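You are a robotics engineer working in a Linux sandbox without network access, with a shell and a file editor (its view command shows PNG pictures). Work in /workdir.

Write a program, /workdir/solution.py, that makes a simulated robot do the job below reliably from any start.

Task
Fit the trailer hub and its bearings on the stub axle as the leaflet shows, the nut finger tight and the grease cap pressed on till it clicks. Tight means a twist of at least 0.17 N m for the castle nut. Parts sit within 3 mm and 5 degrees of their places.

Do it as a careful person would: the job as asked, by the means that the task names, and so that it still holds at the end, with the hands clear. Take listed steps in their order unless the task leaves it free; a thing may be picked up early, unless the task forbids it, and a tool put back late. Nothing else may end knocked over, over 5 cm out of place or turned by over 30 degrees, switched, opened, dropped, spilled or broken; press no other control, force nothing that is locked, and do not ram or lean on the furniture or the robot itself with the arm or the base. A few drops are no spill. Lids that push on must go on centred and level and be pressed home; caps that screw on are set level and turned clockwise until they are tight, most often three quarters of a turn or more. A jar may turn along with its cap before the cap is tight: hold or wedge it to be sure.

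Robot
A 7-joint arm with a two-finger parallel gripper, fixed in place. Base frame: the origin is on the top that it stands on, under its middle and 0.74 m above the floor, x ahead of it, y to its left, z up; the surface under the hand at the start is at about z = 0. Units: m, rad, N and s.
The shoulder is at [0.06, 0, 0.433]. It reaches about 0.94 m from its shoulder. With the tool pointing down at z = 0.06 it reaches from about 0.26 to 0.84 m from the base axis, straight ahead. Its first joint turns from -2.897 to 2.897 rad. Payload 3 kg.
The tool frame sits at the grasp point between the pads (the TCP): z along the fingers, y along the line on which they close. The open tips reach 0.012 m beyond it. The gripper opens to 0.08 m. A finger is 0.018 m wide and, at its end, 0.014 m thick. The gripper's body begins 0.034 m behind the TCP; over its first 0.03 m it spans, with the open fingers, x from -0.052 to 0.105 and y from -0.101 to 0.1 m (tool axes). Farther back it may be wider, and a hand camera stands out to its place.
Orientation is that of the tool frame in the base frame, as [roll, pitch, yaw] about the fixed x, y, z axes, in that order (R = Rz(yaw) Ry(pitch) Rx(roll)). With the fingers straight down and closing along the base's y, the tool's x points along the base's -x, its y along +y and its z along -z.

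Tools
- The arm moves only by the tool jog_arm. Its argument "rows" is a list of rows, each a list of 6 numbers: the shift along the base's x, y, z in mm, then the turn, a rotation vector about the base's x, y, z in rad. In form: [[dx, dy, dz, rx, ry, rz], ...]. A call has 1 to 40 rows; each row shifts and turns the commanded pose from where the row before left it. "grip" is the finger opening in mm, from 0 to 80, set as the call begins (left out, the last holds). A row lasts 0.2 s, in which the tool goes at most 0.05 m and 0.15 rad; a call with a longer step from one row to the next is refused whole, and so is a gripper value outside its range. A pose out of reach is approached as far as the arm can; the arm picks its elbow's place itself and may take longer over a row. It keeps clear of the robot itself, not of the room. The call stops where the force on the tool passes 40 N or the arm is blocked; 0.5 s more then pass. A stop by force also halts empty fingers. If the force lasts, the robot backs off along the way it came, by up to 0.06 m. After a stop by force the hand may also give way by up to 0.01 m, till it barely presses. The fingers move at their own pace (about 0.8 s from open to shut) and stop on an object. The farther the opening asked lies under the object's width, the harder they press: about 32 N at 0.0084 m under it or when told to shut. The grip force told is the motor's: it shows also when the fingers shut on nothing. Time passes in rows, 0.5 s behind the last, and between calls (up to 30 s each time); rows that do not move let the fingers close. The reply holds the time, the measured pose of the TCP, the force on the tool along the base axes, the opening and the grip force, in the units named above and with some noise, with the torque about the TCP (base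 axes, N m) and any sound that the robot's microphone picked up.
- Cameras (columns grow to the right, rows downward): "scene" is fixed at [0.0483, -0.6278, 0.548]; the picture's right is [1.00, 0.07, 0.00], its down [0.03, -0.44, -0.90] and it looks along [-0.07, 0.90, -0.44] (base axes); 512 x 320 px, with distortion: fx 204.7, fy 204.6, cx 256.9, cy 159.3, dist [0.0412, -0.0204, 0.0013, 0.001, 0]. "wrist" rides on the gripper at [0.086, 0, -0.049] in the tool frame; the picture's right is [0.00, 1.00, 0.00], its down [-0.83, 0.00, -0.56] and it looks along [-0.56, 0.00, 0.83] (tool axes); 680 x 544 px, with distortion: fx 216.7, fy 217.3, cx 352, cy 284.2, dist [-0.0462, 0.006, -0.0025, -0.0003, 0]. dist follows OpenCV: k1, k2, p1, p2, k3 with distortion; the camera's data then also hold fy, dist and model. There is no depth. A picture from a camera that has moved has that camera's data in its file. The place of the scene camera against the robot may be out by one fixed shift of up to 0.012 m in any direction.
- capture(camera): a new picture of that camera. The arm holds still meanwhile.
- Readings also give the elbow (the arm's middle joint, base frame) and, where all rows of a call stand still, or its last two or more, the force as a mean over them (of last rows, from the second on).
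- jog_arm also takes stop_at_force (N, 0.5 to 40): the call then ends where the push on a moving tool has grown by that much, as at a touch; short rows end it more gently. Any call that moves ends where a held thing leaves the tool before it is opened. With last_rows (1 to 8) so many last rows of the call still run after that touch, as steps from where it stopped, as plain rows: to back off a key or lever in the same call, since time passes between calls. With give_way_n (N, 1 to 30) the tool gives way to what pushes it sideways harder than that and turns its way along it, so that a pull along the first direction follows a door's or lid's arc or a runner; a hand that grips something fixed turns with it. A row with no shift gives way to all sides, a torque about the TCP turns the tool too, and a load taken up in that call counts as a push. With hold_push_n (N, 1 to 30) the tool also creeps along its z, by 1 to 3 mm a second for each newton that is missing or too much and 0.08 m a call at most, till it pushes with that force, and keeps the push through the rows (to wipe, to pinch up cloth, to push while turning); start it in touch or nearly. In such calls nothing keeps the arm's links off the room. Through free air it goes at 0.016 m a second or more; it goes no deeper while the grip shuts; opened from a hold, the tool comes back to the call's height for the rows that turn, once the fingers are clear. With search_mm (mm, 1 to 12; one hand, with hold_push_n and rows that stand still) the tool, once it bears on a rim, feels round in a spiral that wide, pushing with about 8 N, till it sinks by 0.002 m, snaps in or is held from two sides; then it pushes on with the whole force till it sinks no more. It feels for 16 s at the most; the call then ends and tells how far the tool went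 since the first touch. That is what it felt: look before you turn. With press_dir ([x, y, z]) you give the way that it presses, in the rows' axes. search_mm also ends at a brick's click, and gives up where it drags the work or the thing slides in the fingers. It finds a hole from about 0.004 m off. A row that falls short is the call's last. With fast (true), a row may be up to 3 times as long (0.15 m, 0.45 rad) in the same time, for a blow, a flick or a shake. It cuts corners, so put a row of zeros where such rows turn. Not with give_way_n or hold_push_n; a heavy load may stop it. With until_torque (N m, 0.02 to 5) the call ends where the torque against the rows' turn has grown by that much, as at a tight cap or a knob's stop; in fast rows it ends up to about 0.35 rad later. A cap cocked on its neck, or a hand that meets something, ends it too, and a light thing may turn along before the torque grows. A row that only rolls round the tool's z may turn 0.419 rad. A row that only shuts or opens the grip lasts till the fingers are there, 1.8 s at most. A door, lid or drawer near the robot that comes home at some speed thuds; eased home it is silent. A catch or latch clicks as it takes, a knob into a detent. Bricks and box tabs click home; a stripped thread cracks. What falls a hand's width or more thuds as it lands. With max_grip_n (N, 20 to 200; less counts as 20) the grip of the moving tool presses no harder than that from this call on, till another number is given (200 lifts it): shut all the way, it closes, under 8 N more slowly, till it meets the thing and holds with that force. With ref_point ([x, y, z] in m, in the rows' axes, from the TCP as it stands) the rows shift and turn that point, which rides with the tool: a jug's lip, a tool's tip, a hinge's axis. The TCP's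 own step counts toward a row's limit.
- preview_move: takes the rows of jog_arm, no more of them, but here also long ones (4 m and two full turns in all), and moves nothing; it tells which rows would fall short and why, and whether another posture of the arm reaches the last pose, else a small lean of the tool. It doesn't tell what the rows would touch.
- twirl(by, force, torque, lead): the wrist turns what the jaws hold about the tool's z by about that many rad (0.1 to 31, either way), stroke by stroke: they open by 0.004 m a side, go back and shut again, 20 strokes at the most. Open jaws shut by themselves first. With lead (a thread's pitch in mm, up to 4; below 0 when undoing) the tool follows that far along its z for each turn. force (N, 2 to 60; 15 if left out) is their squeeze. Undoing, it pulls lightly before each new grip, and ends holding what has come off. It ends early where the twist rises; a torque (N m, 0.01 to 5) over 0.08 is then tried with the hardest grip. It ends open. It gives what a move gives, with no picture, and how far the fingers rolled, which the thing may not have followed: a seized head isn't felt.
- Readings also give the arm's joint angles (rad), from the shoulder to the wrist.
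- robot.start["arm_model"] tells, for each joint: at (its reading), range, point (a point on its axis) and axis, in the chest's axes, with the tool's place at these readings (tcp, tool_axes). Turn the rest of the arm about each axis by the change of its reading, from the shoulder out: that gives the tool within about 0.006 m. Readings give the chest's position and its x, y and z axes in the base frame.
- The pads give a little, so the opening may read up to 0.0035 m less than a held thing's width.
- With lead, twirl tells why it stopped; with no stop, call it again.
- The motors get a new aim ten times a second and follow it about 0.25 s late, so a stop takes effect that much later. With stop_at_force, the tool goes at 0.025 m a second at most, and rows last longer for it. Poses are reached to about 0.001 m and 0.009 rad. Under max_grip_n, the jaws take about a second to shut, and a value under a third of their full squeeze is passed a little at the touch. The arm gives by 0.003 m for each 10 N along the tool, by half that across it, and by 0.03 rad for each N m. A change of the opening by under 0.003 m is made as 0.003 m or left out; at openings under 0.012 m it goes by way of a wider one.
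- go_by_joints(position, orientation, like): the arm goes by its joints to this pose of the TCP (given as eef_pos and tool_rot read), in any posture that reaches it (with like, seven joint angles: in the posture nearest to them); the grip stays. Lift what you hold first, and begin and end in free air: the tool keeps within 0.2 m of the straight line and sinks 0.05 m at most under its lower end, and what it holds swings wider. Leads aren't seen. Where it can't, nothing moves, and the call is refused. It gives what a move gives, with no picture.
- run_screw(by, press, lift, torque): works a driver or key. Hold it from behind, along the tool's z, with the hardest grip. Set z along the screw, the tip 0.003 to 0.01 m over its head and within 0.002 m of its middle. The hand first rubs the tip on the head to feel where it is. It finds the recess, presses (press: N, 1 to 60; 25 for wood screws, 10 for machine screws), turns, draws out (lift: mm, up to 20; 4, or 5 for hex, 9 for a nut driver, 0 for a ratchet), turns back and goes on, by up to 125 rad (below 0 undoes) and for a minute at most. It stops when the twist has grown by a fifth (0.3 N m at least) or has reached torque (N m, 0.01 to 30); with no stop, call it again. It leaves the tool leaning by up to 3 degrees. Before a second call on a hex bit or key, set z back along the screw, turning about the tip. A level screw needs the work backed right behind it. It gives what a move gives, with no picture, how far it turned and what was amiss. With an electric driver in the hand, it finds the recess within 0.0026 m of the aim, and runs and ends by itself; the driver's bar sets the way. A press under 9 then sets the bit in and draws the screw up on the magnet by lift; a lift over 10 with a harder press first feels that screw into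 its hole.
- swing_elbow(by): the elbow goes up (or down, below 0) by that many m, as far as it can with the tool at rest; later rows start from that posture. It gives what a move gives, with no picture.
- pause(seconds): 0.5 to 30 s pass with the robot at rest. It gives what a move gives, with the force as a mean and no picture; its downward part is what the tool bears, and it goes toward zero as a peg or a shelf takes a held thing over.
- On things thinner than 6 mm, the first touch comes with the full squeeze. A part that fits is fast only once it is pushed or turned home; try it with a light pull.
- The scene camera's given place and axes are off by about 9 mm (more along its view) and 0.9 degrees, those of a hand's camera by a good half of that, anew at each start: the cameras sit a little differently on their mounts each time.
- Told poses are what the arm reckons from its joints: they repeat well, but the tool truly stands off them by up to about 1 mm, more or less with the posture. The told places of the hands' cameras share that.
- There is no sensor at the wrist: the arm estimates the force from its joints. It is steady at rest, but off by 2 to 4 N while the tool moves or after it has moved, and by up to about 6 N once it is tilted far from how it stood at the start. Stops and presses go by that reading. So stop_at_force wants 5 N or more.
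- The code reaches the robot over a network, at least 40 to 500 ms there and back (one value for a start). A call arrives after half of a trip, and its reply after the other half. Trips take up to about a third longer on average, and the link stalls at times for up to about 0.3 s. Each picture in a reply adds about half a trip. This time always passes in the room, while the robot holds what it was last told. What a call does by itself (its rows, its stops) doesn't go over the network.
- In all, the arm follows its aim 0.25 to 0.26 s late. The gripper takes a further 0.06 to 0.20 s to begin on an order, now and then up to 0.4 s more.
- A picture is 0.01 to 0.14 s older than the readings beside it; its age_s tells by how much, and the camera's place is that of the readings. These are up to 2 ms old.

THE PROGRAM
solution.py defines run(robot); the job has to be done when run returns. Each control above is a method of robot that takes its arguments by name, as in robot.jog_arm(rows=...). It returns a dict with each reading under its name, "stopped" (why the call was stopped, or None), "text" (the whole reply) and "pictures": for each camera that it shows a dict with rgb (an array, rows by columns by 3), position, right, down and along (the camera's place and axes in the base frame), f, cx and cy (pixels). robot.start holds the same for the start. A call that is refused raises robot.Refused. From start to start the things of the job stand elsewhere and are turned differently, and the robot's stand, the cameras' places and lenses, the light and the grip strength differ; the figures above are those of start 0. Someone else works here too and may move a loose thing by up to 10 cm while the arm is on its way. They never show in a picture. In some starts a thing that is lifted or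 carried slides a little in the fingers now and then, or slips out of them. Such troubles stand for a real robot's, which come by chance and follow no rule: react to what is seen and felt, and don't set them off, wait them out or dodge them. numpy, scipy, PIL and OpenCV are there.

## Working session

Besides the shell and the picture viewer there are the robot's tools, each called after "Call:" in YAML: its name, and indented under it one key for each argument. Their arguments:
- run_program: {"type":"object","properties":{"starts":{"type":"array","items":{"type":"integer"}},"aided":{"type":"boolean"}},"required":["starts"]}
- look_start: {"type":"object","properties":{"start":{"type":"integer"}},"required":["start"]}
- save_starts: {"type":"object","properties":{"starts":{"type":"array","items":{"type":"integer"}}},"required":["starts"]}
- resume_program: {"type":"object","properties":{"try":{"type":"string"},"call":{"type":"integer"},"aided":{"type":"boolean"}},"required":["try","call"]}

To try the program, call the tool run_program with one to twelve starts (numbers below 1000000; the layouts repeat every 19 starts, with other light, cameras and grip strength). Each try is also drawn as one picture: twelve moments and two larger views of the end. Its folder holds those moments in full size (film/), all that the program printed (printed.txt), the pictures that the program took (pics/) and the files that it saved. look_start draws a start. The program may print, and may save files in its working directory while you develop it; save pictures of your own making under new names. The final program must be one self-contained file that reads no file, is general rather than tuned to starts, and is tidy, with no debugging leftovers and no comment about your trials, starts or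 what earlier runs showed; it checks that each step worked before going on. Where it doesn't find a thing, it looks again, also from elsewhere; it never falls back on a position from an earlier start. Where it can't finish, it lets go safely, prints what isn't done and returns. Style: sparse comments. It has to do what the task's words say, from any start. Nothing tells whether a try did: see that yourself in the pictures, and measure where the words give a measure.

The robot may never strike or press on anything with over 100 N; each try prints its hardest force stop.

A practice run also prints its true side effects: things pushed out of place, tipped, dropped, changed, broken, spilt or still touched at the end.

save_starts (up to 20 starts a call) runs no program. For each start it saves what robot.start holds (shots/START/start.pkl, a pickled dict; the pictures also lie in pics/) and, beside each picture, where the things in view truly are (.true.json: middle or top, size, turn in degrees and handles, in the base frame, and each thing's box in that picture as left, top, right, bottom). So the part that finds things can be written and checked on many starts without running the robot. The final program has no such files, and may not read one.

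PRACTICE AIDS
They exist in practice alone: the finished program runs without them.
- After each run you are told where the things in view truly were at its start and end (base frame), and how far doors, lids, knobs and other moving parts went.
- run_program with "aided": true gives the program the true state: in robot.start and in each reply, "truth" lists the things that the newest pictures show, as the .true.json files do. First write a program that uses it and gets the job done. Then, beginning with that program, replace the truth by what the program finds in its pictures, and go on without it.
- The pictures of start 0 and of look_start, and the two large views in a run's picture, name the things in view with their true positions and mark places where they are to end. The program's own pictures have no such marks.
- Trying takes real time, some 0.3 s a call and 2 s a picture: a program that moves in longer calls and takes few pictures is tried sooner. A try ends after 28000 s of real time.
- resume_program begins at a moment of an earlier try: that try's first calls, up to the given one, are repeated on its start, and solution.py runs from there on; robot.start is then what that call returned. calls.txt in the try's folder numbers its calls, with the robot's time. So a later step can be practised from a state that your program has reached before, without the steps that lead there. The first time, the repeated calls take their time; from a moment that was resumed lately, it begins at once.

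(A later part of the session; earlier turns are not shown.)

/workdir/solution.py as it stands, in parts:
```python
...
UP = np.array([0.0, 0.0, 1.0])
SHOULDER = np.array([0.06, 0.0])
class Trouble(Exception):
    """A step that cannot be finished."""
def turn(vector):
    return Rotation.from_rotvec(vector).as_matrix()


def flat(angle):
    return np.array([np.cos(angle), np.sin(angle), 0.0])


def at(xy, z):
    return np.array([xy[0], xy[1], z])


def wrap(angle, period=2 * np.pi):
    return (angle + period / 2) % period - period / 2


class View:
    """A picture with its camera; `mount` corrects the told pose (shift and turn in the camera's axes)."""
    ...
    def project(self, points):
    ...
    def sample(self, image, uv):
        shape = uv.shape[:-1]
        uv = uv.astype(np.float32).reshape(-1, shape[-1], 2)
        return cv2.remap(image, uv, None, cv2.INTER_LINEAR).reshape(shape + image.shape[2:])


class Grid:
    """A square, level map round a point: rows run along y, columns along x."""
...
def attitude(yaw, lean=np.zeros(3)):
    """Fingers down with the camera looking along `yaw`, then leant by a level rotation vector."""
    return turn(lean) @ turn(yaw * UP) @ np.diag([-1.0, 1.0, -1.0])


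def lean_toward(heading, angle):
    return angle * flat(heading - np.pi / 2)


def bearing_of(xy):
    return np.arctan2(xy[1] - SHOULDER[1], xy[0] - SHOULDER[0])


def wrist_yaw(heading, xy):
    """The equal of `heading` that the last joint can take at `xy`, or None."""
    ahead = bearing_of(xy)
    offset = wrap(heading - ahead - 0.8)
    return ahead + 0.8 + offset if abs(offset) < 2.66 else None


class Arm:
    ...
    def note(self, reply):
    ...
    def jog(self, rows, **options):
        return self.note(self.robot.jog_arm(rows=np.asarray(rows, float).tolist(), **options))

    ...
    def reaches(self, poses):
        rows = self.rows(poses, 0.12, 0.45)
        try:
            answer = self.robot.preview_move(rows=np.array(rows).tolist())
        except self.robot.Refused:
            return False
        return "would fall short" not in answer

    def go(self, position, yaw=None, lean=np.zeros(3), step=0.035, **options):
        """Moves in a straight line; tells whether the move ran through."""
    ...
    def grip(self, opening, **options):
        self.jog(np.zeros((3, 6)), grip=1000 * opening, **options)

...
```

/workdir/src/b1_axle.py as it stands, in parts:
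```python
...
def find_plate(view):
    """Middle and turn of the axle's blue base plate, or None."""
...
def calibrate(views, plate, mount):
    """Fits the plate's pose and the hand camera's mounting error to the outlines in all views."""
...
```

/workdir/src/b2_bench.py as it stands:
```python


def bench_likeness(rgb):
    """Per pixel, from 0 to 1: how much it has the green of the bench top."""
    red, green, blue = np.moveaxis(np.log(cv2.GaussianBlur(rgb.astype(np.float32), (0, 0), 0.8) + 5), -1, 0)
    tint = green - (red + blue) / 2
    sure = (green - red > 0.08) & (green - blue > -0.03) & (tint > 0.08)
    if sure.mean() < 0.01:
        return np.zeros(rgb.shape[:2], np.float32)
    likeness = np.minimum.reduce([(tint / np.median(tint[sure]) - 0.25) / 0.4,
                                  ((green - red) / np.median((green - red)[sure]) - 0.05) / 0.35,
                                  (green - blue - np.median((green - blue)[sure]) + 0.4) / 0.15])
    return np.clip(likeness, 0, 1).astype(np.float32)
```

View /workdir/dev/b.png

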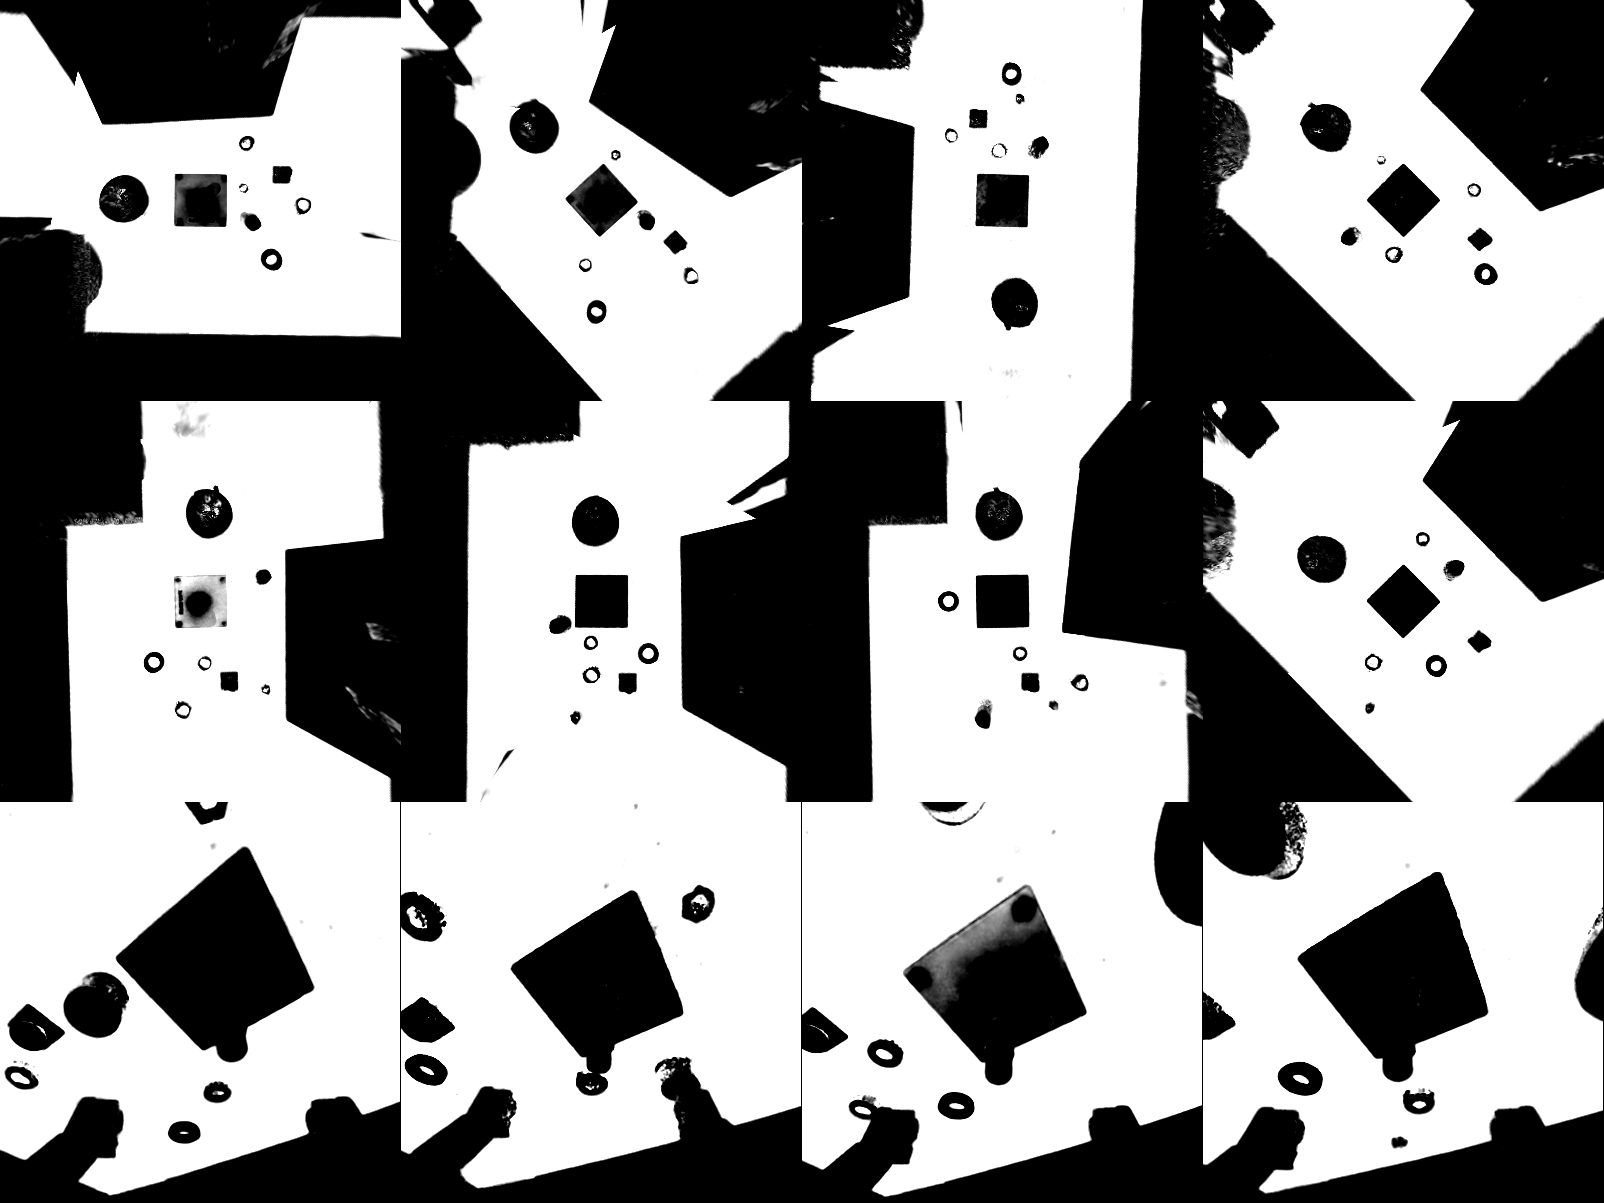

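```bash
cd /workdir && cat > src/d_room.py <<'E'


def block(x, y, z):
    """Points that fill a box, about a centimetre apart."""
    lines = [np.linspace(low, high, int(abs(high - low) / 0.011) + 2) for low, high in (x, y, z)]
    return np.stack(np.meshgrid(*lines), -1).reshape(-1, 3)


BODY = np.vstack([block((-0.028, 0.028), (-0.103, 0.103), (-0.1, -0.034)),
                  block((-0.053, -0.028), (-0.022, 0.022), (-0.08, -0.034)),
                  block((0.03, 0.112), (-0.02, 0.02), (-0.08, -0.034)),
                  block((-0.048, 0.048), (-0.048, 0.048), (-0.29, -0.11))[::3]])


def hand_points(opening):
    half = opening / 2
    finger = np.vstack([block((-0.009, 0.009), (half, half + 0.014), (-0.008, 0.012)),
                        block((-0.011, 0.011), (half + 0.005, half + 0.03), (-0.034, -0.012))])
    return np.vstack([BODY, finger, finger * [1, -1, 1]])


class Room:
    """What the hand has to keep clear of: all that is not bare bench, and the parts as upright cylinders."""

    def __init__(self, axle, views):
        self.axle = axle
        self.grid = Grid(axle, 0.6, 0.004)
        points = self.grid.points(0.0)
        bare = np.max([view.sample(bench_likeness(view.rgb), view.project(points)) for view in views], 0) > 0.5
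        bare |= np.linalg.norm(points[..., :2] - axle, axis=-1) < 0.1
        self.covered = ndimage.binary_opening(~bare, iterations=4)
        self.parts = {}
        self.hub_fitted = False
        self.free(axle, 0.0)

    def free(self, xy, radius):
        """Takes a loose part's outline off the map of fixed things."""
        self.covered &= np.linalg.norm(self.grid.points(0.0)[..., :2] - xy, axis=-1) > radius
        labels, count = ndimage.label(self.covered)
        large = np.r_[False, np.bincount(labels.ravel())[1:] * self.grid.step ** 2 > 0.007][labels]
        self.margin = (ndimage.distance_transform_edt(~large) - ndimage.distance_transform_edt(large)) * self.grid.step

    def room_at(self, points):
        cell = (points[..., :2] - self.grid.corner) / self.grid.step
        return ndimage.map_coordinates(self.margin, [cell[..., 1], cell[..., 0]], order=1, mode="nearest")

    def clearance(self, points, but=None, axle=True):
        cylinders = [(seen.xy, part.radius, seen.top) for part, seen in self.parts.items() if part is not but]
        if axle:
            cylinders += [(self.axle, 0.026, 0.125)] + [(self.axle, 0.061, 0.09)] * self.hub_fitted
        gaps = [self.room_at(points) + 0.3 * points[:, 2]]
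        for xy, radius, top in cylinders:
            gaps.append(np.maximum(np.linalg.norm(points[:, :2] - xy, axis=1) - radius, points[:, 2] - top))
        if axle:
            local = (points - at(self.axle, 0)) @ turn(self.plate_turn * UP)
            gaps.append(np.maximum(np.abs(local[:, :2]).max(1) - PLATE_HALF, points[:, 2] - 0.015))
        return np.min(gaps)
E
cat > dev/aided1.py <<'E'

import pickle
from collections import namedtuple
Part = namedtuple('Part', 'name radius height width grasp')
Sighting = namedtuple('Sighting', 'xy top angle')
SEAL = Part('hub oil seal', 0.024, 0.009, 0.048, -0.0042)
LARGE = Part('large taper bearing', 0.0225, 0.016, 0.0445, 0.0028)
HUB = Part('trailer hub', 0.06, 0.06, 0.052, 0.008)
SMALL = Part('small taper bearing', 0.019, 0.014, 0.038, 0.0008)
WASHER = Part('thrust washer', 0.017, 0.004, 0.034, -0.006)
NUT = Part('castle nut', 0.014, 0.015, 0.024, 0.0018)
CAP = Part('grease cap', 0.026, 0.036, 0.052, 0.011)
PARTS = [SEAL, LARGE, HUB, SMALL, WASHER, NUT, CAP]
SHOTS = []

class Job:
    def __init__(self, robot):
        self.robot = robot; self.arm = Arm(robot); self.done = []
    def look(self, tag, part=None):
        arm = self.arm
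        r = self.robot.capture(camera='wrist'); p = dict(r['pictures']['wrist'])
        p.update(tag=tag, part=part and part.name, p=arm.position, R=arm.rotation, truth=r.get('truth'), width=arm.width, mount=arm.mount, axle=getattr(self, 'axle', None)); SHOTS.append(p)
        self.truth = {t['name']: t for t in r['truth']}
        if hasattr(self, 'room'):
            for q in PARTS:
                if q.name in self.truth and q not in self.done:
                    t = self.truth[q.name]; self.room.parts[q] = Sighting(np.array(t['centre'][:2]), t['foot_top_z'][1], np.radians(t['yaw']))
        if part and tag not in ('hover', 'close'):
            t = self.truth.get(part.name)
            self.log(tag, t and (((np.array(t['centre']) - arm.position) @ arm.rotation * 1000).round(0).tolist() if tag in ('held', 'lifted', 'over', 'low') else t['foot_top_z'], t['tilt']), arm.width)
        return View(p, arm.mount)
    def log(self, *a):
        print(*a, file=open('log.txt', 'a'))
    def survey(self):
        arm = self.arm
        found = [f for f in (find_plate(View(self.robot.start['pictures'][c])) for c in ('wrist', 'scene')) if f is not None]
        plate = found[0]
        ahead = bearing_of(plate)
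        arm.go(at(arm.position, 0.35)); arm.go(at(plate, 0.35), ahead - 1.5)
        views = []
        for offset in (-1.5, 0, 1.5, 3.0):
            arm.go(at(plate, 0.28) + 0.06 * flat(ahead), ahead + offset); views.append(self.look('survey'))
        plate = [f for f in map(find_plate, views) if f is not None][0]
        plate, arm.mount, _ = calibrate(views, plate, arm.mount)
        for offset in (3.0, 1.5, 0, -1.5):
            arm.go(at(plate, 0.15), ahead + offset); views.append(self.look('calib'))
        plate, arm.mount, miss = calibrate(views, plate, arm.mount)
        self.log('calib', plate.round(4), (arm.mount * 1000).round(1), miss)
        self.axle = plate[:2]
        self.room = Room(self.axle, views[:4]); self.room.plate_turn = plate[2]
        for s in SHOTS:
            for t in s['truth']:
                for q in PARTS:
                    if q.name == t['name']: self.room.parts[q] = Sighting(np.array(t['centre'][:2]), t['foot_top_z'][1], np.radians(t['yaw']))
        self.room.free(self.room.parts[HUB].xy, 0.1)
    def plan(self, part, seen):
        arm = self.arm
        z = max(seen.top - part.grasp, 0.0132)
        hand = hand_points(part.width + 0.018)
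        headings = {HUB: seen.angle + np.arange(4) * np.pi / 2, NUT: seen.angle + np.pi / 2 + np.arange(6) * np.pi / 3}.get(part, np.arange(36) * np.pi / 18)
        options = []
        for heading in headings:
            yaw = wrist_yaw(heading, seen.xy)
            if yaw is None: continue
            for pitch in (0, 0.17, -0.17, 0.35, -0.35):
                lean = lean_toward(yaw, pitch); R = attitude(yaw, lean); p = at(seen.xy, z + 0.009 * abs(np.sin(pitch)))
                wrist = p - 0.21 * R[:, 2] - 0.088 * flat(bearing_of(p)) - at(SHOULDER, 0.433)
                if np.linalg.norm(wrist) > 0.70: continue
                gap = self.room.clearance(p + hand @ R.T, but=part)
                options.append((400 * max(0, 0.008 - gap) + 30 * max(0, 0.03 - gap) + 10 * abs(pitch) + 0.08 * abs(yaw - arm.yaw), gap, p, yaw, lean))
        for k, (cost, gap, p, yaw, lean) in enumerate(sorted(options, key=lambda o: o[0])[:40]):
            if arm.reaches([(at(p, 0.17), yaw, lean), (p, yaw, lean)]):
                self.log('plan', part.name, k, round(gap, 3), round(yaw - bearing_of(p), 2), lean.round(2)); return p, yaw, lean
        raise Trouble('no plan')
    def fine(self, p, yaw, lean=np.zeros(3)):
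        for k in range(3):
            self.arm.go(p, yaw, lean)
            if np.linalg.norm((self.arm.position - p)[:2]) < 0.0005: break
    def pick(self, part):
        arm = self.arm
        for attempt in range(5):
            arm.go(at(arm.position, max(0.17, arm.position[2])), None, arm.lean)
            seen = self.room.parts[part]; p, yaw, lean = self.plan(part, seen)
            arm.go(at(p, 0.17), yaw, lean, grip=1000 * (part.width + 0.018)); self.look('hover', part)
            if np.linalg.norm(self.room.parts[part].xy - seen.xy) > 0.004: self.log('MOVED'); continue
            self.fine(at(p, seen.top + 0.03), yaw, lean); self.look('close', part)
            if np.linalg.norm(self.room.parts[part].xy - seen.xy) > 0.004: self.log('MOVED late'); continue
            if not arm.go(p, yaw, lean, step=0.006, stop_at_force=8): self.log('touch', arm.position - p)
            arm.grip(0.043 if part is SEAL else 0, max_grip_n=20 if part is CAP else 35)
            self.look('held', part)
            if np.linalg.norm(lean):
                spot = seen.xy - 0.1 * flat(bearing_of(p))[:2]
                spots = [seen.xy + d * flat(a)[:2] for d in (0.06, 0.1, 0.14) for a in np.arange(12) * np.pi / 6]
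                spots = [s for s in spots if 0.3 < np.linalg.norm(s - SHOULDER) < 0.72]
                spot = max(spots, key=lambda s: self.room.clearance(at(s, p[2]) + hand_points(0.06) @ arm.rotation.T, but=part))
                arm.go(p + 0.05 * UP, yaw, lean); arm.go(at(spot, p[2] + 0.05), yaw, lean); arm.go(at(spot, p[2] - 0.001), yaw, lean, step=0.004, stop_at_force=6)
                arm.grip(part.width + 0.018); arm.go(at(spot, 0.1), yaw, lean); self.look('moved', part); continue
            arm.go(at(p, p[2] + 0.04), yaw, step=0.015); self.look('lifted', part)
            return p[2] - seen.top + part.height
        raise Trouble('pick')
    def fit(self, part, lowest):
        arm = self.arm
        for attempt in range(3):
            hang = self.pick(part)
            over = AXLE_TOP + hang + (0.012 if part is CAP else 0.008)
            over = max(over, 0.135)
            yaw = np.clip(arm.yaw, bearing_of(self.axle) - 1.6, bearing_of(self.axle) + 3.2)
            arm.go(at(arm.position, over + 0.01), step=0.025); arm.go(at(self.axle, over + 0.01), yaw, step=0.025)
            self.fine(at(self.axle, over), yaw); self.look('over', part)
            t = self.truth.get(part.name)
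            if t is None or t['centre'][2] < 0.1 or arm.width < 0.015:
                self.log('LOST'); arm.grip(0.06); arm.go(at(self.axle, 0.28), bearing_of(self.room.parts[part].xy - self.axle + SHOULDER)); self.look('lost', part); continue
            break
        self.done.append(part); self.room.parts.pop(part, None)
        ok = arm.go(at(self.axle, lowest), yaw, step=0.003, stop_at_force=8)
        self.log('lowered', ok, arm.position[2], arm.reply['wrist_force']); self.look('low', part)
        if part is NUT:
            for k in range(5):
                r = arm.note(self.robot.twirl(by=20, force=15, torque=0.25, lead=1.5)); self.log('twirl', r['stopped'], r['fingers rolled'], r['strokes'], arm.position[2]); self.look('twirled', part)
                if r['stopped']: break
        arm.grip(part.width + 0.014)
        arm.go(at(self.axle, 0.16), np.clip(arm.yaw, bearing_of(self.axle) - 1.6, bearing_of(self.axle) + 3.2)); self.look('placed', part)
    def press_seal(self):
        arm = self.arm; options = []
        hand = hand_points(0.033)
        for heading in np.arange(36) * np.pi / 18:
            yaw = wrist_yaw(heading + np.pi, self.axle)
            if yaw is None or abs(wrap(heading - bearing_of(self.axle))) < 1.1: continue
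            lean = lean_toward(heading, np.radians(55)); R = attitude(yaw, lean)
            p = at(self.axle, 0.043) - R @ [-0.009, 0, 0.012]
            gap = self.room.clearance(p + hand @ R.T, axle=False)
            options.append((400 * max(0, 0.01 - gap) + 30 * max(0, 0.04 - gap) + 0.03 * abs(yaw - arm.yaw), gap, p, yaw, lean))
        for k, (cost, gap, p, yaw, lean) in enumerate(sorted(options, key=lambda o: o[0])):
            if arm.reaches([(at(p, 0.18), yaw, np.zeros(3)), (at(p, 0.18), yaw, lean), (p - 0.01 * UP, yaw, lean)]): break
        else: raise Trouble('no press plan')
        self.log('press plan', k, round(gap, 3), round(yaw - bearing_of(p), 2))
        arm.go(at(p, 0.18), yaw, grip=33); arm.go(at(p, 0.18), yaw, lean); self.fine(at(p, 0.14), yaw, lean); self.log(arm.reply['joint angles'])
        ok = arm.go(p + 0.014 * UP, yaw, lean, step=0.006, stop_at_force=10); self.fine(p + 0.013 * UP, yaw, lean)
        arm.jog([[0, 0, -1, 0, 0, 0]] * 32, stop_at_force=30); self.log('pressed', ok, ((arm.position - p) * 1000).round(1), arm.reply['stopped'] is not None, arm.sounds)
        arm.go(at(p, 0.18), yaw, lean, step=0.02); arm.go(at(self.axle, 0.16), yaw); self.look('pressed', SEAL)
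    def run(self):
        arm = self.arm
        self.survey()
        self.fit(SEAL, 0.081); self.press_seal()
        self.fit(LARGE, 0.081); self.fit(HUB, 0.079); self.room.hub_fitted = True
        self.fit(SMALL, 0.1); self.fit(WASHER, 0.1); self.fit(NUT, 0.11); self.fit(CAP, 0.105)
        arm.grip(0.02); arm.go(at(self.axle, 0.146)); arm.jog([[0, 0, -1, 0, 0, 0]] * 30, stop_at_force=32); self.log('cap', arm.position[2], arm.sounds)
        arm.go(at(self.axle, 0.18)); self.look('pressed', CAP)

def run(robot):
    try: Job(robot).run()
    finally: pickle.dump(SHOTS, open('shots.pkl', 'wb'))
E
cat src/*.py dev/aided1.py > solution.py
```

```text
(no output)
```

Call:
run_program:
  starts: [20,5]
  aided: true

```text
start 20: the program ran to its end; ended at 501 s after 276 calls; force stops 0; side effects: none; picture: runs/013_start20/film.png
truly, at the start (base frame, m): hub oil seal middle [0.585, 0.483, 0.005], turned -87.0 degrees; large taper bearing middle [0.566, 0.326, 0.008], turned 165.0 degrees; trailer hub middle [0.439, 0.038, 0.03], turned -153.0 degrees; small taper bearing middle [0.616, 0.265, 0.007], turned -81.0 degrees; thrust washer middle [0.706, 0.281, 0.018], turned -135.0 degrees; castle nut middle [0.813, 0.266, 0.008], turned -23.0 degrees; grease cap middle [0.639, 0.076, 0.018], turned -5.0 degrees
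truly, at the end (base frame, m): trailer hub middle [0.519, 0.187, 0.065], turned -153.0 degrees; grease cap middle [0.519, 0.187, 0.105], turned 5.0 degrees; hub leaflet middle [0.793, -0.009, 0.133], turned -138.0 degrees

start 5: the program crashed; ended at 266 s after 200 calls; force stops 0; side effects: none; picture: runs/013_start5/film.png
truly, at the start (base frame, m): hub oil seal middle [0.415, 0.355, 0.005], turned 108.0 degrees; large taper bearing middle [0.634, 0.252, 0.008], turned 124.0 degrees; trailer hub middle [0.254, -0.073, 0.03], turned -108.0 degrees; small taper bearing middle [0.384, 0.238, 0.007], turned -163.0 degrees; thrust washer middle [0.6, 0.175, 0.018], turned -135.0 degrees; castle nut middle [0.443, -0.03, 0.008], turned -67.0 degrees; grease cap middle [0.52, 0.126, 0.018], turned 150.0 degrees
truly, at the end (base frame, m): trailer hub middle [0.414, 0.082, 0.065], turned -79.0 degrees; small taper bearing middle [0.414, 0.082, 0.097], turned -163.0 degrees; thrust washer middle [0.6, 0.175, 0.018], turned -135.0 degrees; castle nut middle [0.443, -0.03, 0.008], turned -67.0 degrees; grease cap middle [0.52, 0.126, 0.018], turned 150.0 degrees; hub leaflet middle [0.598, -0.133, 0.133], turned -149.0 degrees
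Traceback (most recent call last):
  File "solution.py", line 495, in run
    try: Job(robot).run()
         ~~~~~~~~~~~~~~^^
  File "solution.py", line 490, in run
    self.fit(SMALL, 0.1); self.fit(WASHER, 0.1); self.fit(NUT, 0.11); self.fit(CAP, 0.105)
                          ~~~~~~~~^^^^^^^^^^^^^
  File "solution.py", line 448, in fit
    hang = self.pick(part)
  File "solution.py", line 427, in pick
    seen = self.room.parts[part]; p, yaw, lean = self.plan(part, seen)
                                                 ~~~~~~~~~^^^^^^^^^^^^
  File "solution.py", line 418, in plan
    raise Trouble('no plan')
<run_path>.Trouble: no plan
```

```bash
cd /workdir; ls; ls runs; wc -l src/*.py dev/*.py
```

```text
dev
pics
runs
shots
solution.py
src
start0
002_start1
003_start14
004_start14
005_start1
006_start1
007_start1
008_start1
009_start1
010_start1
011_start0
011_start1
011_start10
011_start11
011_start2
011_start3
011_start4
011_start5
011_start6
011_start7
011_start8
011_start9
012_start12
012_start13
012_start14
012_start15
012_start16
012_start17
012_start18
013_start20
013_start5
   85 src/a_cam.py
  103 src/b1_axle.py
   13 src/b2_bench.py
   86 src/c_arm.py
   57 src/d_room.py
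  152 dev/aided1.py
   35 dev/collect1.py
   14 dev/data.py
   19 dev/e1.py
   26 dev/e2.py
   21 dev/e3.py
   19 dev/e4.py
   32 dev/e5.py
   32 dev/e6.py
   13 dev/e7.py
   22 dev/geo.py
   49 dev/lib0.py
    9 dev/m1.py
   32 dev/m2.py
   16 dev/plate0.py
   13 dev/sheet.py
   13 dev/t_cal.py
   24 dev/t_cal2.py
   13 dev/t_v.py
  898 total
```

```bash
cd /workdir; cat src/a_cam.py src/b1_axle.py src/b2_bench.py
```

```text
"""Fits the trailer hub on its stub axle: seal, bearing, hub, bearing, washer, nut, cap."""
import cv2
import numpy as np
from scipy import ndimage
from scipy.optimize import least_squares
from scipy.spatial.transform import Rotation

UP = np.array([0.0, 0.0, 1.0])
SHOULDER = np.array([0.06, 0.0])


class Trouble(Exception):
    """A step that cannot be finished."""


def turn(vector):
    return Rotation.from_rotvec(vector).as_matrix()


def flat(angle):
    return np.array([np.cos(angle), np.sin(angle), 0.0])


def at(xy, z):
    return np.array([xy[0], xy[1], z])


def wrap(angle, period=2 * np.pi):
    return (angle + period / 2) % period - period / 2


class View:
    """A picture with its camera; `mount` corrects the told pose (shift and turn in the camera's axes)."""

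    def __init__(self, picture, mount=np.zeros(6)):
        self.picture = picture
        self.rgb = picture["rgb"]
        u, _, v = np.linalg.svd(np.array([picture["right"], picture["down"], picture["along"]]))
        self.told = u @ v
        self.focal = np.array([picture["f"], picture.get("fy", picture["f"])])
        self.middle = np.array([picture["cx"], picture["cy"]])
        self.dist = np.asarray(picture.get("dist", np.zeros(5)), float)
        self.remount(mount)

    def remount(self, mount):
        self.eye = self.picture["position"] + mount[:3] @ self.told
        self.axes = turn(mount[3:]) @ self.told

    def project(self, points):
        q = (points - self.eye) @ self.axes.T
        depth = np.maximum(q[..., 2], 1e-4)
        x, y = q[..., 0] / depth, q[..., 1] / depth
        r2 = x * x + y * y
        k1, k2, p1, p2, k3 = self.dist
        gain = 1 + r2 * (k1 + r2 * (k2 + r2 * k3))
        uv = np.stack([x * gain + 2 * p1 * x * y + p2 * (r2 + 2 * x * x),
                       y * gain + p1 * (r2 + 2 * y * y) + 2 * p2 * x * y], -1) * self.focal + self.middle
        uv[r2 > 6] = -1000
        return uv

    def inside(self, uv):
        height, width = self.rgb.shape[:2]
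        return (uv[..., 0] > 1) & (uv[..., 0] < width - 2) & (uv[..., 1] > 1) & (uv[..., 1] < height - 2)

    def sample(self, image, uv):
        shape = uv.shape[:-1]
        uv = uv.astype(np.float32).reshape(-1, shape[-1], 2)
        return cv2.remap(image, uv, None, cv2.INTER_LINEAR).reshape(shape + image.shape[2:])


class Grid:
    """A square, level map round a point: rows run along y, columns along x."""

    def __init__(self, centre, half, step):
        self.step = step
        self.size = 2 * int(round(half / step)) + 1
        self.corner = np.asarray(centre[:2], float) - step * (self.size // 2)

    def points(self, z):
        line = np.arange(self.size) * self.step
        x, y = np.meshgrid(self.corner[0] + line, self.corner[1] + line)
        return np.stack([x, y, np.full_like(x, z)], -1)

    def place(self, column, row):
        return self.corner + self.step * np.array([column, row])


PLATE_HALF, PLATE_TOP = 0.065, 0.010
AXLE_TOP = 0.114


def find_plate(view):
    """Middle and turn of the axle's blue base plate, or None."""
    grid = Grid([0.3, 0.0], 0.9, 0.003)
    uv = view.project(grid.points(PLATE_TOP))
    red, green, blue = np.moveaxis(view.sample(view.rgb, uv).astype(np.float32) + 8, -1, 0)
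    best = None
    for limit in (0.1, 0.2, 0.32):
        mask = (np.log(blue / green) > 0.6 * limit) & (np.log(blue / red) > 0.15 + limit) & view.inside(uv)
        mask = cv2.morphologyEx(mask.astype(np.uint8), cv2.MORPH_OPEN, np.ones((2, 2)))
        for outline in cv2.findContours(mask, cv2.RETR_EXTERNAL, cv2.CHAIN_APPROX_SIMPLE)[0]:
            (column, row), sides, degrees = cv2.minAreaRect(outline)
            misfit = np.abs(np.array(sides) * grid.step - 2 * PLATE_HALF).max()
            if misfit > 0.025 or cv2.contourArea(cv2.convexHull(outline)) < 0.8 * sides[0] * sides[1]:
                continue
            angles = np.linspace(0, 2 * np.pi, 40)
            ring = np.rint(np.array([[row], [column]]) + 0.11 / grid.step * np.array([np.sin(angles), np.cos(angles)]))
            ring = tuple(np.clip(ring, 0, grid.size - 1).astype(int))
            if np.mean(green[ring] > 1.1 * red[ring]) > 0.4 and (best is None or misfit < best[0]):
                best = misfit, np.r_[grid.place(column, row), np.radians(degrees)]


def nearest_edges(view, image, points, outward, reach, signed=False):
    """Where the picture's strongest edge lies beside each point of an outline."""
    uv = view.project(points)
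    along = view.project(points + 1e-4 * outward) - uv
    normal = along[:, ::-1] * [1, -1] / np.linalg.norm(along, axis=1, keepdims=True)
    offsets = np.arange(-reach - 1, reach + 1.01, 0.5)
    profile = view.sample(image, uv[:, None] + offsets[:, None] * normal[:, None])
    slope = profile[:, 2:] - profile[:, :-2]
    slope = slope if signed else np.linalg.norm(slope, axis=-1)
    peak = slope[:, 1:-1].argmax(1) + 1
    before, top, after = (slope[np.arange(len(uv)), peak + k] for k in (-1, 0, 1))
    shift = offsets[peak + 1] + 0.25 * (before - after) / np.minimum(before - 2 * top + after, -1e-6)
    found = view.inside(uv) & (top >= np.maximum(before, after)) & (top > 0.3 * np.median(top))
    return uv + shift[:, None] * normal, normal, found


def plate_outline(plate, eye):
    """Points of the plate's top edges that stand against the bench, in the plate's frame, and their tangents."""
    points, tangents = [], []
    for side in np.arange(4) * np.pi / 2:
        if (eye - at(plate, 0)) @ flat(side + plate[2]) < PLATE_HALF - 0.003:
            tangent = flat(side + np.pi / 2)
            points += [PLATE_HALF * flat(side) + s * tangent + PLATE_TOP * UP for s in np.linspace(-0.055, 0.055, 24)]
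            tangents += [tangent] * 24
    return np.array(points), np.array(tangents)


def axle_outline(plate, eye):
    """Points of the axle's silhouette, in the plate's frame, and their tangents."""
    offset = eye[:2] - plate[:2]
    facing = np.arctan2(offset[1], offset[0]) - plate[2]
    points, tangents = [], []
    for radius, z, middle, half in AXLE_ARCS:
        for angle in facing + middle + np.linspace(-half, half, 16):
            points.append(radius * flat(angle) + z * UP)
            tangents.append(flat(angle + np.pi / 2))
    for radius, low, high in AXLE_SIDES:
        for side in (-1, 1):
            angle = facing + side * np.arccos(radius / np.linalg.norm(offset))
            points += [radius * flat(angle) + z * UP for z in np.linspace(low, high, 6)]
            tangents += [UP] * 6
    return np.array(points), np.array(tangents)


AXLE_ARCS = [(0.022, PLATE_TOP, 0, 1.2), (0.0066, AXLE_TOP, np.pi, 1.0)]
AXLE_SIDES = [(0.022, 0.015, 0.031), (0.0095, 0.075, 0.096)]


def calibrate(views, plate, mount):
    """Fits the plate's pose and the hand camera's mounting error to the outlines in all views."""
    state = np.r_[plate, mount]
    colours = [cv2.GaussianBlur(view.rgb.astype(np.float32), (0, 0), 0.7) for view in views]

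    def placed(points, state):
        return points @ turn(state[2] * UP).T + at(state, 0)

    def misses(state):
        found = [state[3:6] / 0.004 * 0.3, state[6:] / 0.008 * 0.3]
        for view, points, targets, normals in marks:
            view.remount(state[3:])
            found.append(((view.project(placed(points, state)) - targets) * normals).sum(1))
        return np.concatenate(found)

    for reach in (14, 7, 3, 2, 1.5):
        marks = []
        for view, colour in zip(views, colours):
            view.remount(state[3:])
            outlines = [(plate_outline, colour[..., 2] - colour[..., 1], True)] + [(axle_outline, colour, False)] * (reach < 4)
            for outline, image, signed in outlines:
                points, tangents = outline(state, view.eye)
                tangents = tangents @ turn(state[2] * UP).T
                targets, normals, found = nearest_edges(view, image, placed(points, state), tangents, reach, signed)
                marks.append((view, points[found], targets[found], normals[found]))
        state = least_squares(misses, state, loss="cauchy", f_scale=reach / 4, x_scale=0.001).x
    return state[:3], state[3:], np.median(np.abs(misses(state)))


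def bench_likeness(rgb):
    """Per pixel, from 0 to 1: how much it has the green of the bench top."""
    red, green, blue = np.moveaxis(np.log(cv2.GaussianBlur(rgb.astype(np.float32), (0, 0), 0.8) + 5), -1, 0)
    tint = green - (red + blue) / 2
    sure = (green - red > 0.08) & (green - blue > -0.03) & (tint > 0.08)
    if sure.mean() < 0.01:
        return np.zeros(rgb.shape[:2], np.float32)
    likeness = np.minimum.reduce([(tint / np.median(tint[sure]) - 0.25) / 0.4,
                                  ((green - red) / np.median((green - red)[sure]) - 0.05) / 0.35,
                                  (green - blue - np.median((green - blue)[sure]) + 0.4) / 0.15])
    return np.clip(likeness, 0, 1).astype(np.float32)
```

```bash
cd /workdir; cat src/c_arm.py src/d_room.py
```

```text
def attitude(yaw, lean=np.zeros(3)):
    """Fingers down with the camera looking along `yaw`, then leant by a level rotation vector."""
    return turn(lean) @ turn(yaw * UP) @ np.diag([-1.0, 1.0, -1.0])


def lean_toward(heading, angle):
    return angle * flat(heading - np.pi / 2)


def bearing_of(xy):
    return np.arctan2(xy[1] - SHOULDER[1], xy[0] - SHOULDER[0])


def wrist_yaw(heading, xy):
    """The equal of `heading` that the last joint can take at `xy`, or None."""
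    ahead = bearing_of(xy)
    offset = wrap(heading - ahead - 0.8)
    return ahead + 0.8 + offset if abs(offset) < 2.66 else None


class Arm:
    def __init__(self, robot):
        self.robot = robot
        self.mount = np.zeros(6)
        self.sounds = []
        self.yaw = 0.0
        self.note(robot.start)

    def note(self, reply):
        self.reply = reply
        self.position = np.array(reply["eef_pos"], float)
        self.rotation = Rotation.from_euler("xyz", reply["tool_rot"]).as_matrix()
        self.width = reply["grip_width"]
        axis = np.cross(-UP, self.rotation[:, 2])
        self.lean = axis / max(np.linalg.norm(axis), 1e-9) * np.arccos(np.clip(-self.rotation[2, 2], -1, 1))
        level = turn(-self.lean) @ self.rotation
        joints = reply["joint angles"]
        near = joints[0] - joints[6] if np.linalg.norm(self.lean) < 0.3 else self.yaw
        self.yaw = near + wrap(np.arctan2(-level[1, 0], -level[0, 0]) - near)
        if reply.get("heard"):
            self.sounds.append(str(reply["heard"]))
        return reply

    def jog(self, rows, **options):
        return self.note(self.robot.jog_arm(rows=np.asarray(rows, float).tolist(), **options))

    def rows(self, poses, step, swing=0.13):
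        """Rows through poses given as (position, yaw, lean)."""
        rows, here, rotation = [], np.r_[self.position, self.yaw, self.lean], self.rotation
        for position, yaw, lean in poses:
            change = np.r_[position, yaw, lean] - here
            count = int(max(np.linalg.norm(change[:3]) / step, (abs(change[3]) + np.linalg.norm(change[4:])) / swing)) + 1
            for _ in range(count):
                here = here + change / count
                following = attitude(here[3], here[4:])
                rows.append(np.r_[1000 * change[:3] / count, Rotation.from_matrix(following @ rotation.T).as_rotvec()])
                rotation = following
        return rows

    def reaches(self, poses):
        rows = self.rows(poses, 0.12, 0.45)
        try:
            answer = self.robot.preview_move(rows=np.array(rows).tolist())
        except self.robot.Refused:
            return False
        return "would fall short" not in answer

    def go(self, position, yaw=None, lean=np.zeros(3), step=0.035, **options):
        """Moves in a straight line; tells whether the move ran through."""
        yaw = self.yaw if yaw is None else yaw
        rows = self.rows([(position, yaw, lean)], step)
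        if "stop_at_force" not in options:
            rows.append(np.zeros(6))
        for first in range(0, len(rows), 40):
            self.yaw += (yaw - self.yaw) * min(1, 40 / (len(rows) - first))
            if self.jog(rows[first:first + 40], **options)["stopped"]:
                return False
        return True

    def grip(self, opening, **options):
        self.jog(np.zeros((3, 6)), grip=1000 * opening, **options)

    def look(self):
        return View(self.robot.capture(camera="wrist")["pictures"]["wrist"], self.mount)


def block(x, y, z):
    """Points that fill a box, about a centimetre apart."""
    lines = [np.linspace(low, high, int(abs(high - low) / 0.011) + 2) for low, high in (x, y, z)]
    return np.stack(np.meshgrid(*lines), -1).reshape(-1, 3)


BODY = np.vstack([block((-0.028, 0.028), (-0.103, 0.103), (-0.1, -0.034)),
                  block((-0.053, -0.028), (-0.022, 0.022), (-0.08, -0.034)),
                  block((0.03, 0.112), (-0.02, 0.02), (-0.08, -0.034)),
                  block((-0.048, 0.048), (-0.048, 0.048), (-0.29, -0.11))[::3]])


def hand_points(opening):
    half = opening / 2
    finger = np.vstack([block((-0.009, 0.009), (half, half + 0.014), (-0.008, 0.012)),
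                        block((-0.011, 0.011), (half + 0.005, half + 0.03), (-0.034, -0.012))])
    return np.vstack([BODY, finger, finger * [1, -1, 1]])


class Room:
    """What the hand has to keep clear of: all that is not bare bench, and the parts as upright cylinders."""

    def __init__(self, axle, views):
        self.axle = axle
        self.grid = Grid(axle, 0.6, 0.004)
        points = self.grid.points(0.0)
        bare = np.max([view.sample(bench_likeness(view.rgb), view.project(points)) for view in views], 0) > 0.5
        bare |= np.linalg.norm(points[..., :2] - axle, axis=-1) < 0.1
        self.covered = ndimage.binary_opening(~bare, iterations=4)
        self.parts = {}
        self.hub_fitted = False
        self.free(axle, 0.0)

    def free(self, xy, radius):
        """Takes a loose part's outline off the map of fixed things."""
        self.covered &= np.linalg.norm(self.grid.points(0.0)[..., :2] - xy, axis=-1) > radius
        labels, count = ndimage.label(self.covered)
        large = np.r_[False, np.bincount(labels.ravel())[1:] * self.grid.step ** 2 > 0.007][labels]
        self.margin = (ndimage.distance_transform_edt(~large) - ndimage.distance_transform_edt(large)) * self.grid.step

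    def room_at(self, points):
        cell = (points[..., :2] - self.grid.corner) / self.grid.step
        return ndimage.map_coordinates(self.margin, [cell[..., 1], cell[..., 0]], order=1, mode="nearest")

    def clearance(self, points, but=None, axle=True):
        cylinders = [(seen.xy, part.radius, seen.top) for part, seen in self.parts.items() if part is not but]
        if axle:
            cylinders += [(self.axle, 0.026, 0.125)] + [(self.axle, 0.061, 0.09)] * self.hub_fitted
        gaps = [self.room_at(points) + 0.3 * points[:, 2]]
        for xy, radius, top in cylinders:
            gaps.append(np.maximum(np.linalg.norm(points[:, :2] - xy, axis=1) - radius, points[:, 2] - top))
        if axle:
            local = (points - at(self.axle, 0)) @ turn(self.plate_turn * UP)
            gaps.append(np.maximum(np.abs(local[:, :2]).max(1) - PLATE_HALF, points[:, 2] - 0.015))
        return np.min(gaps)
```

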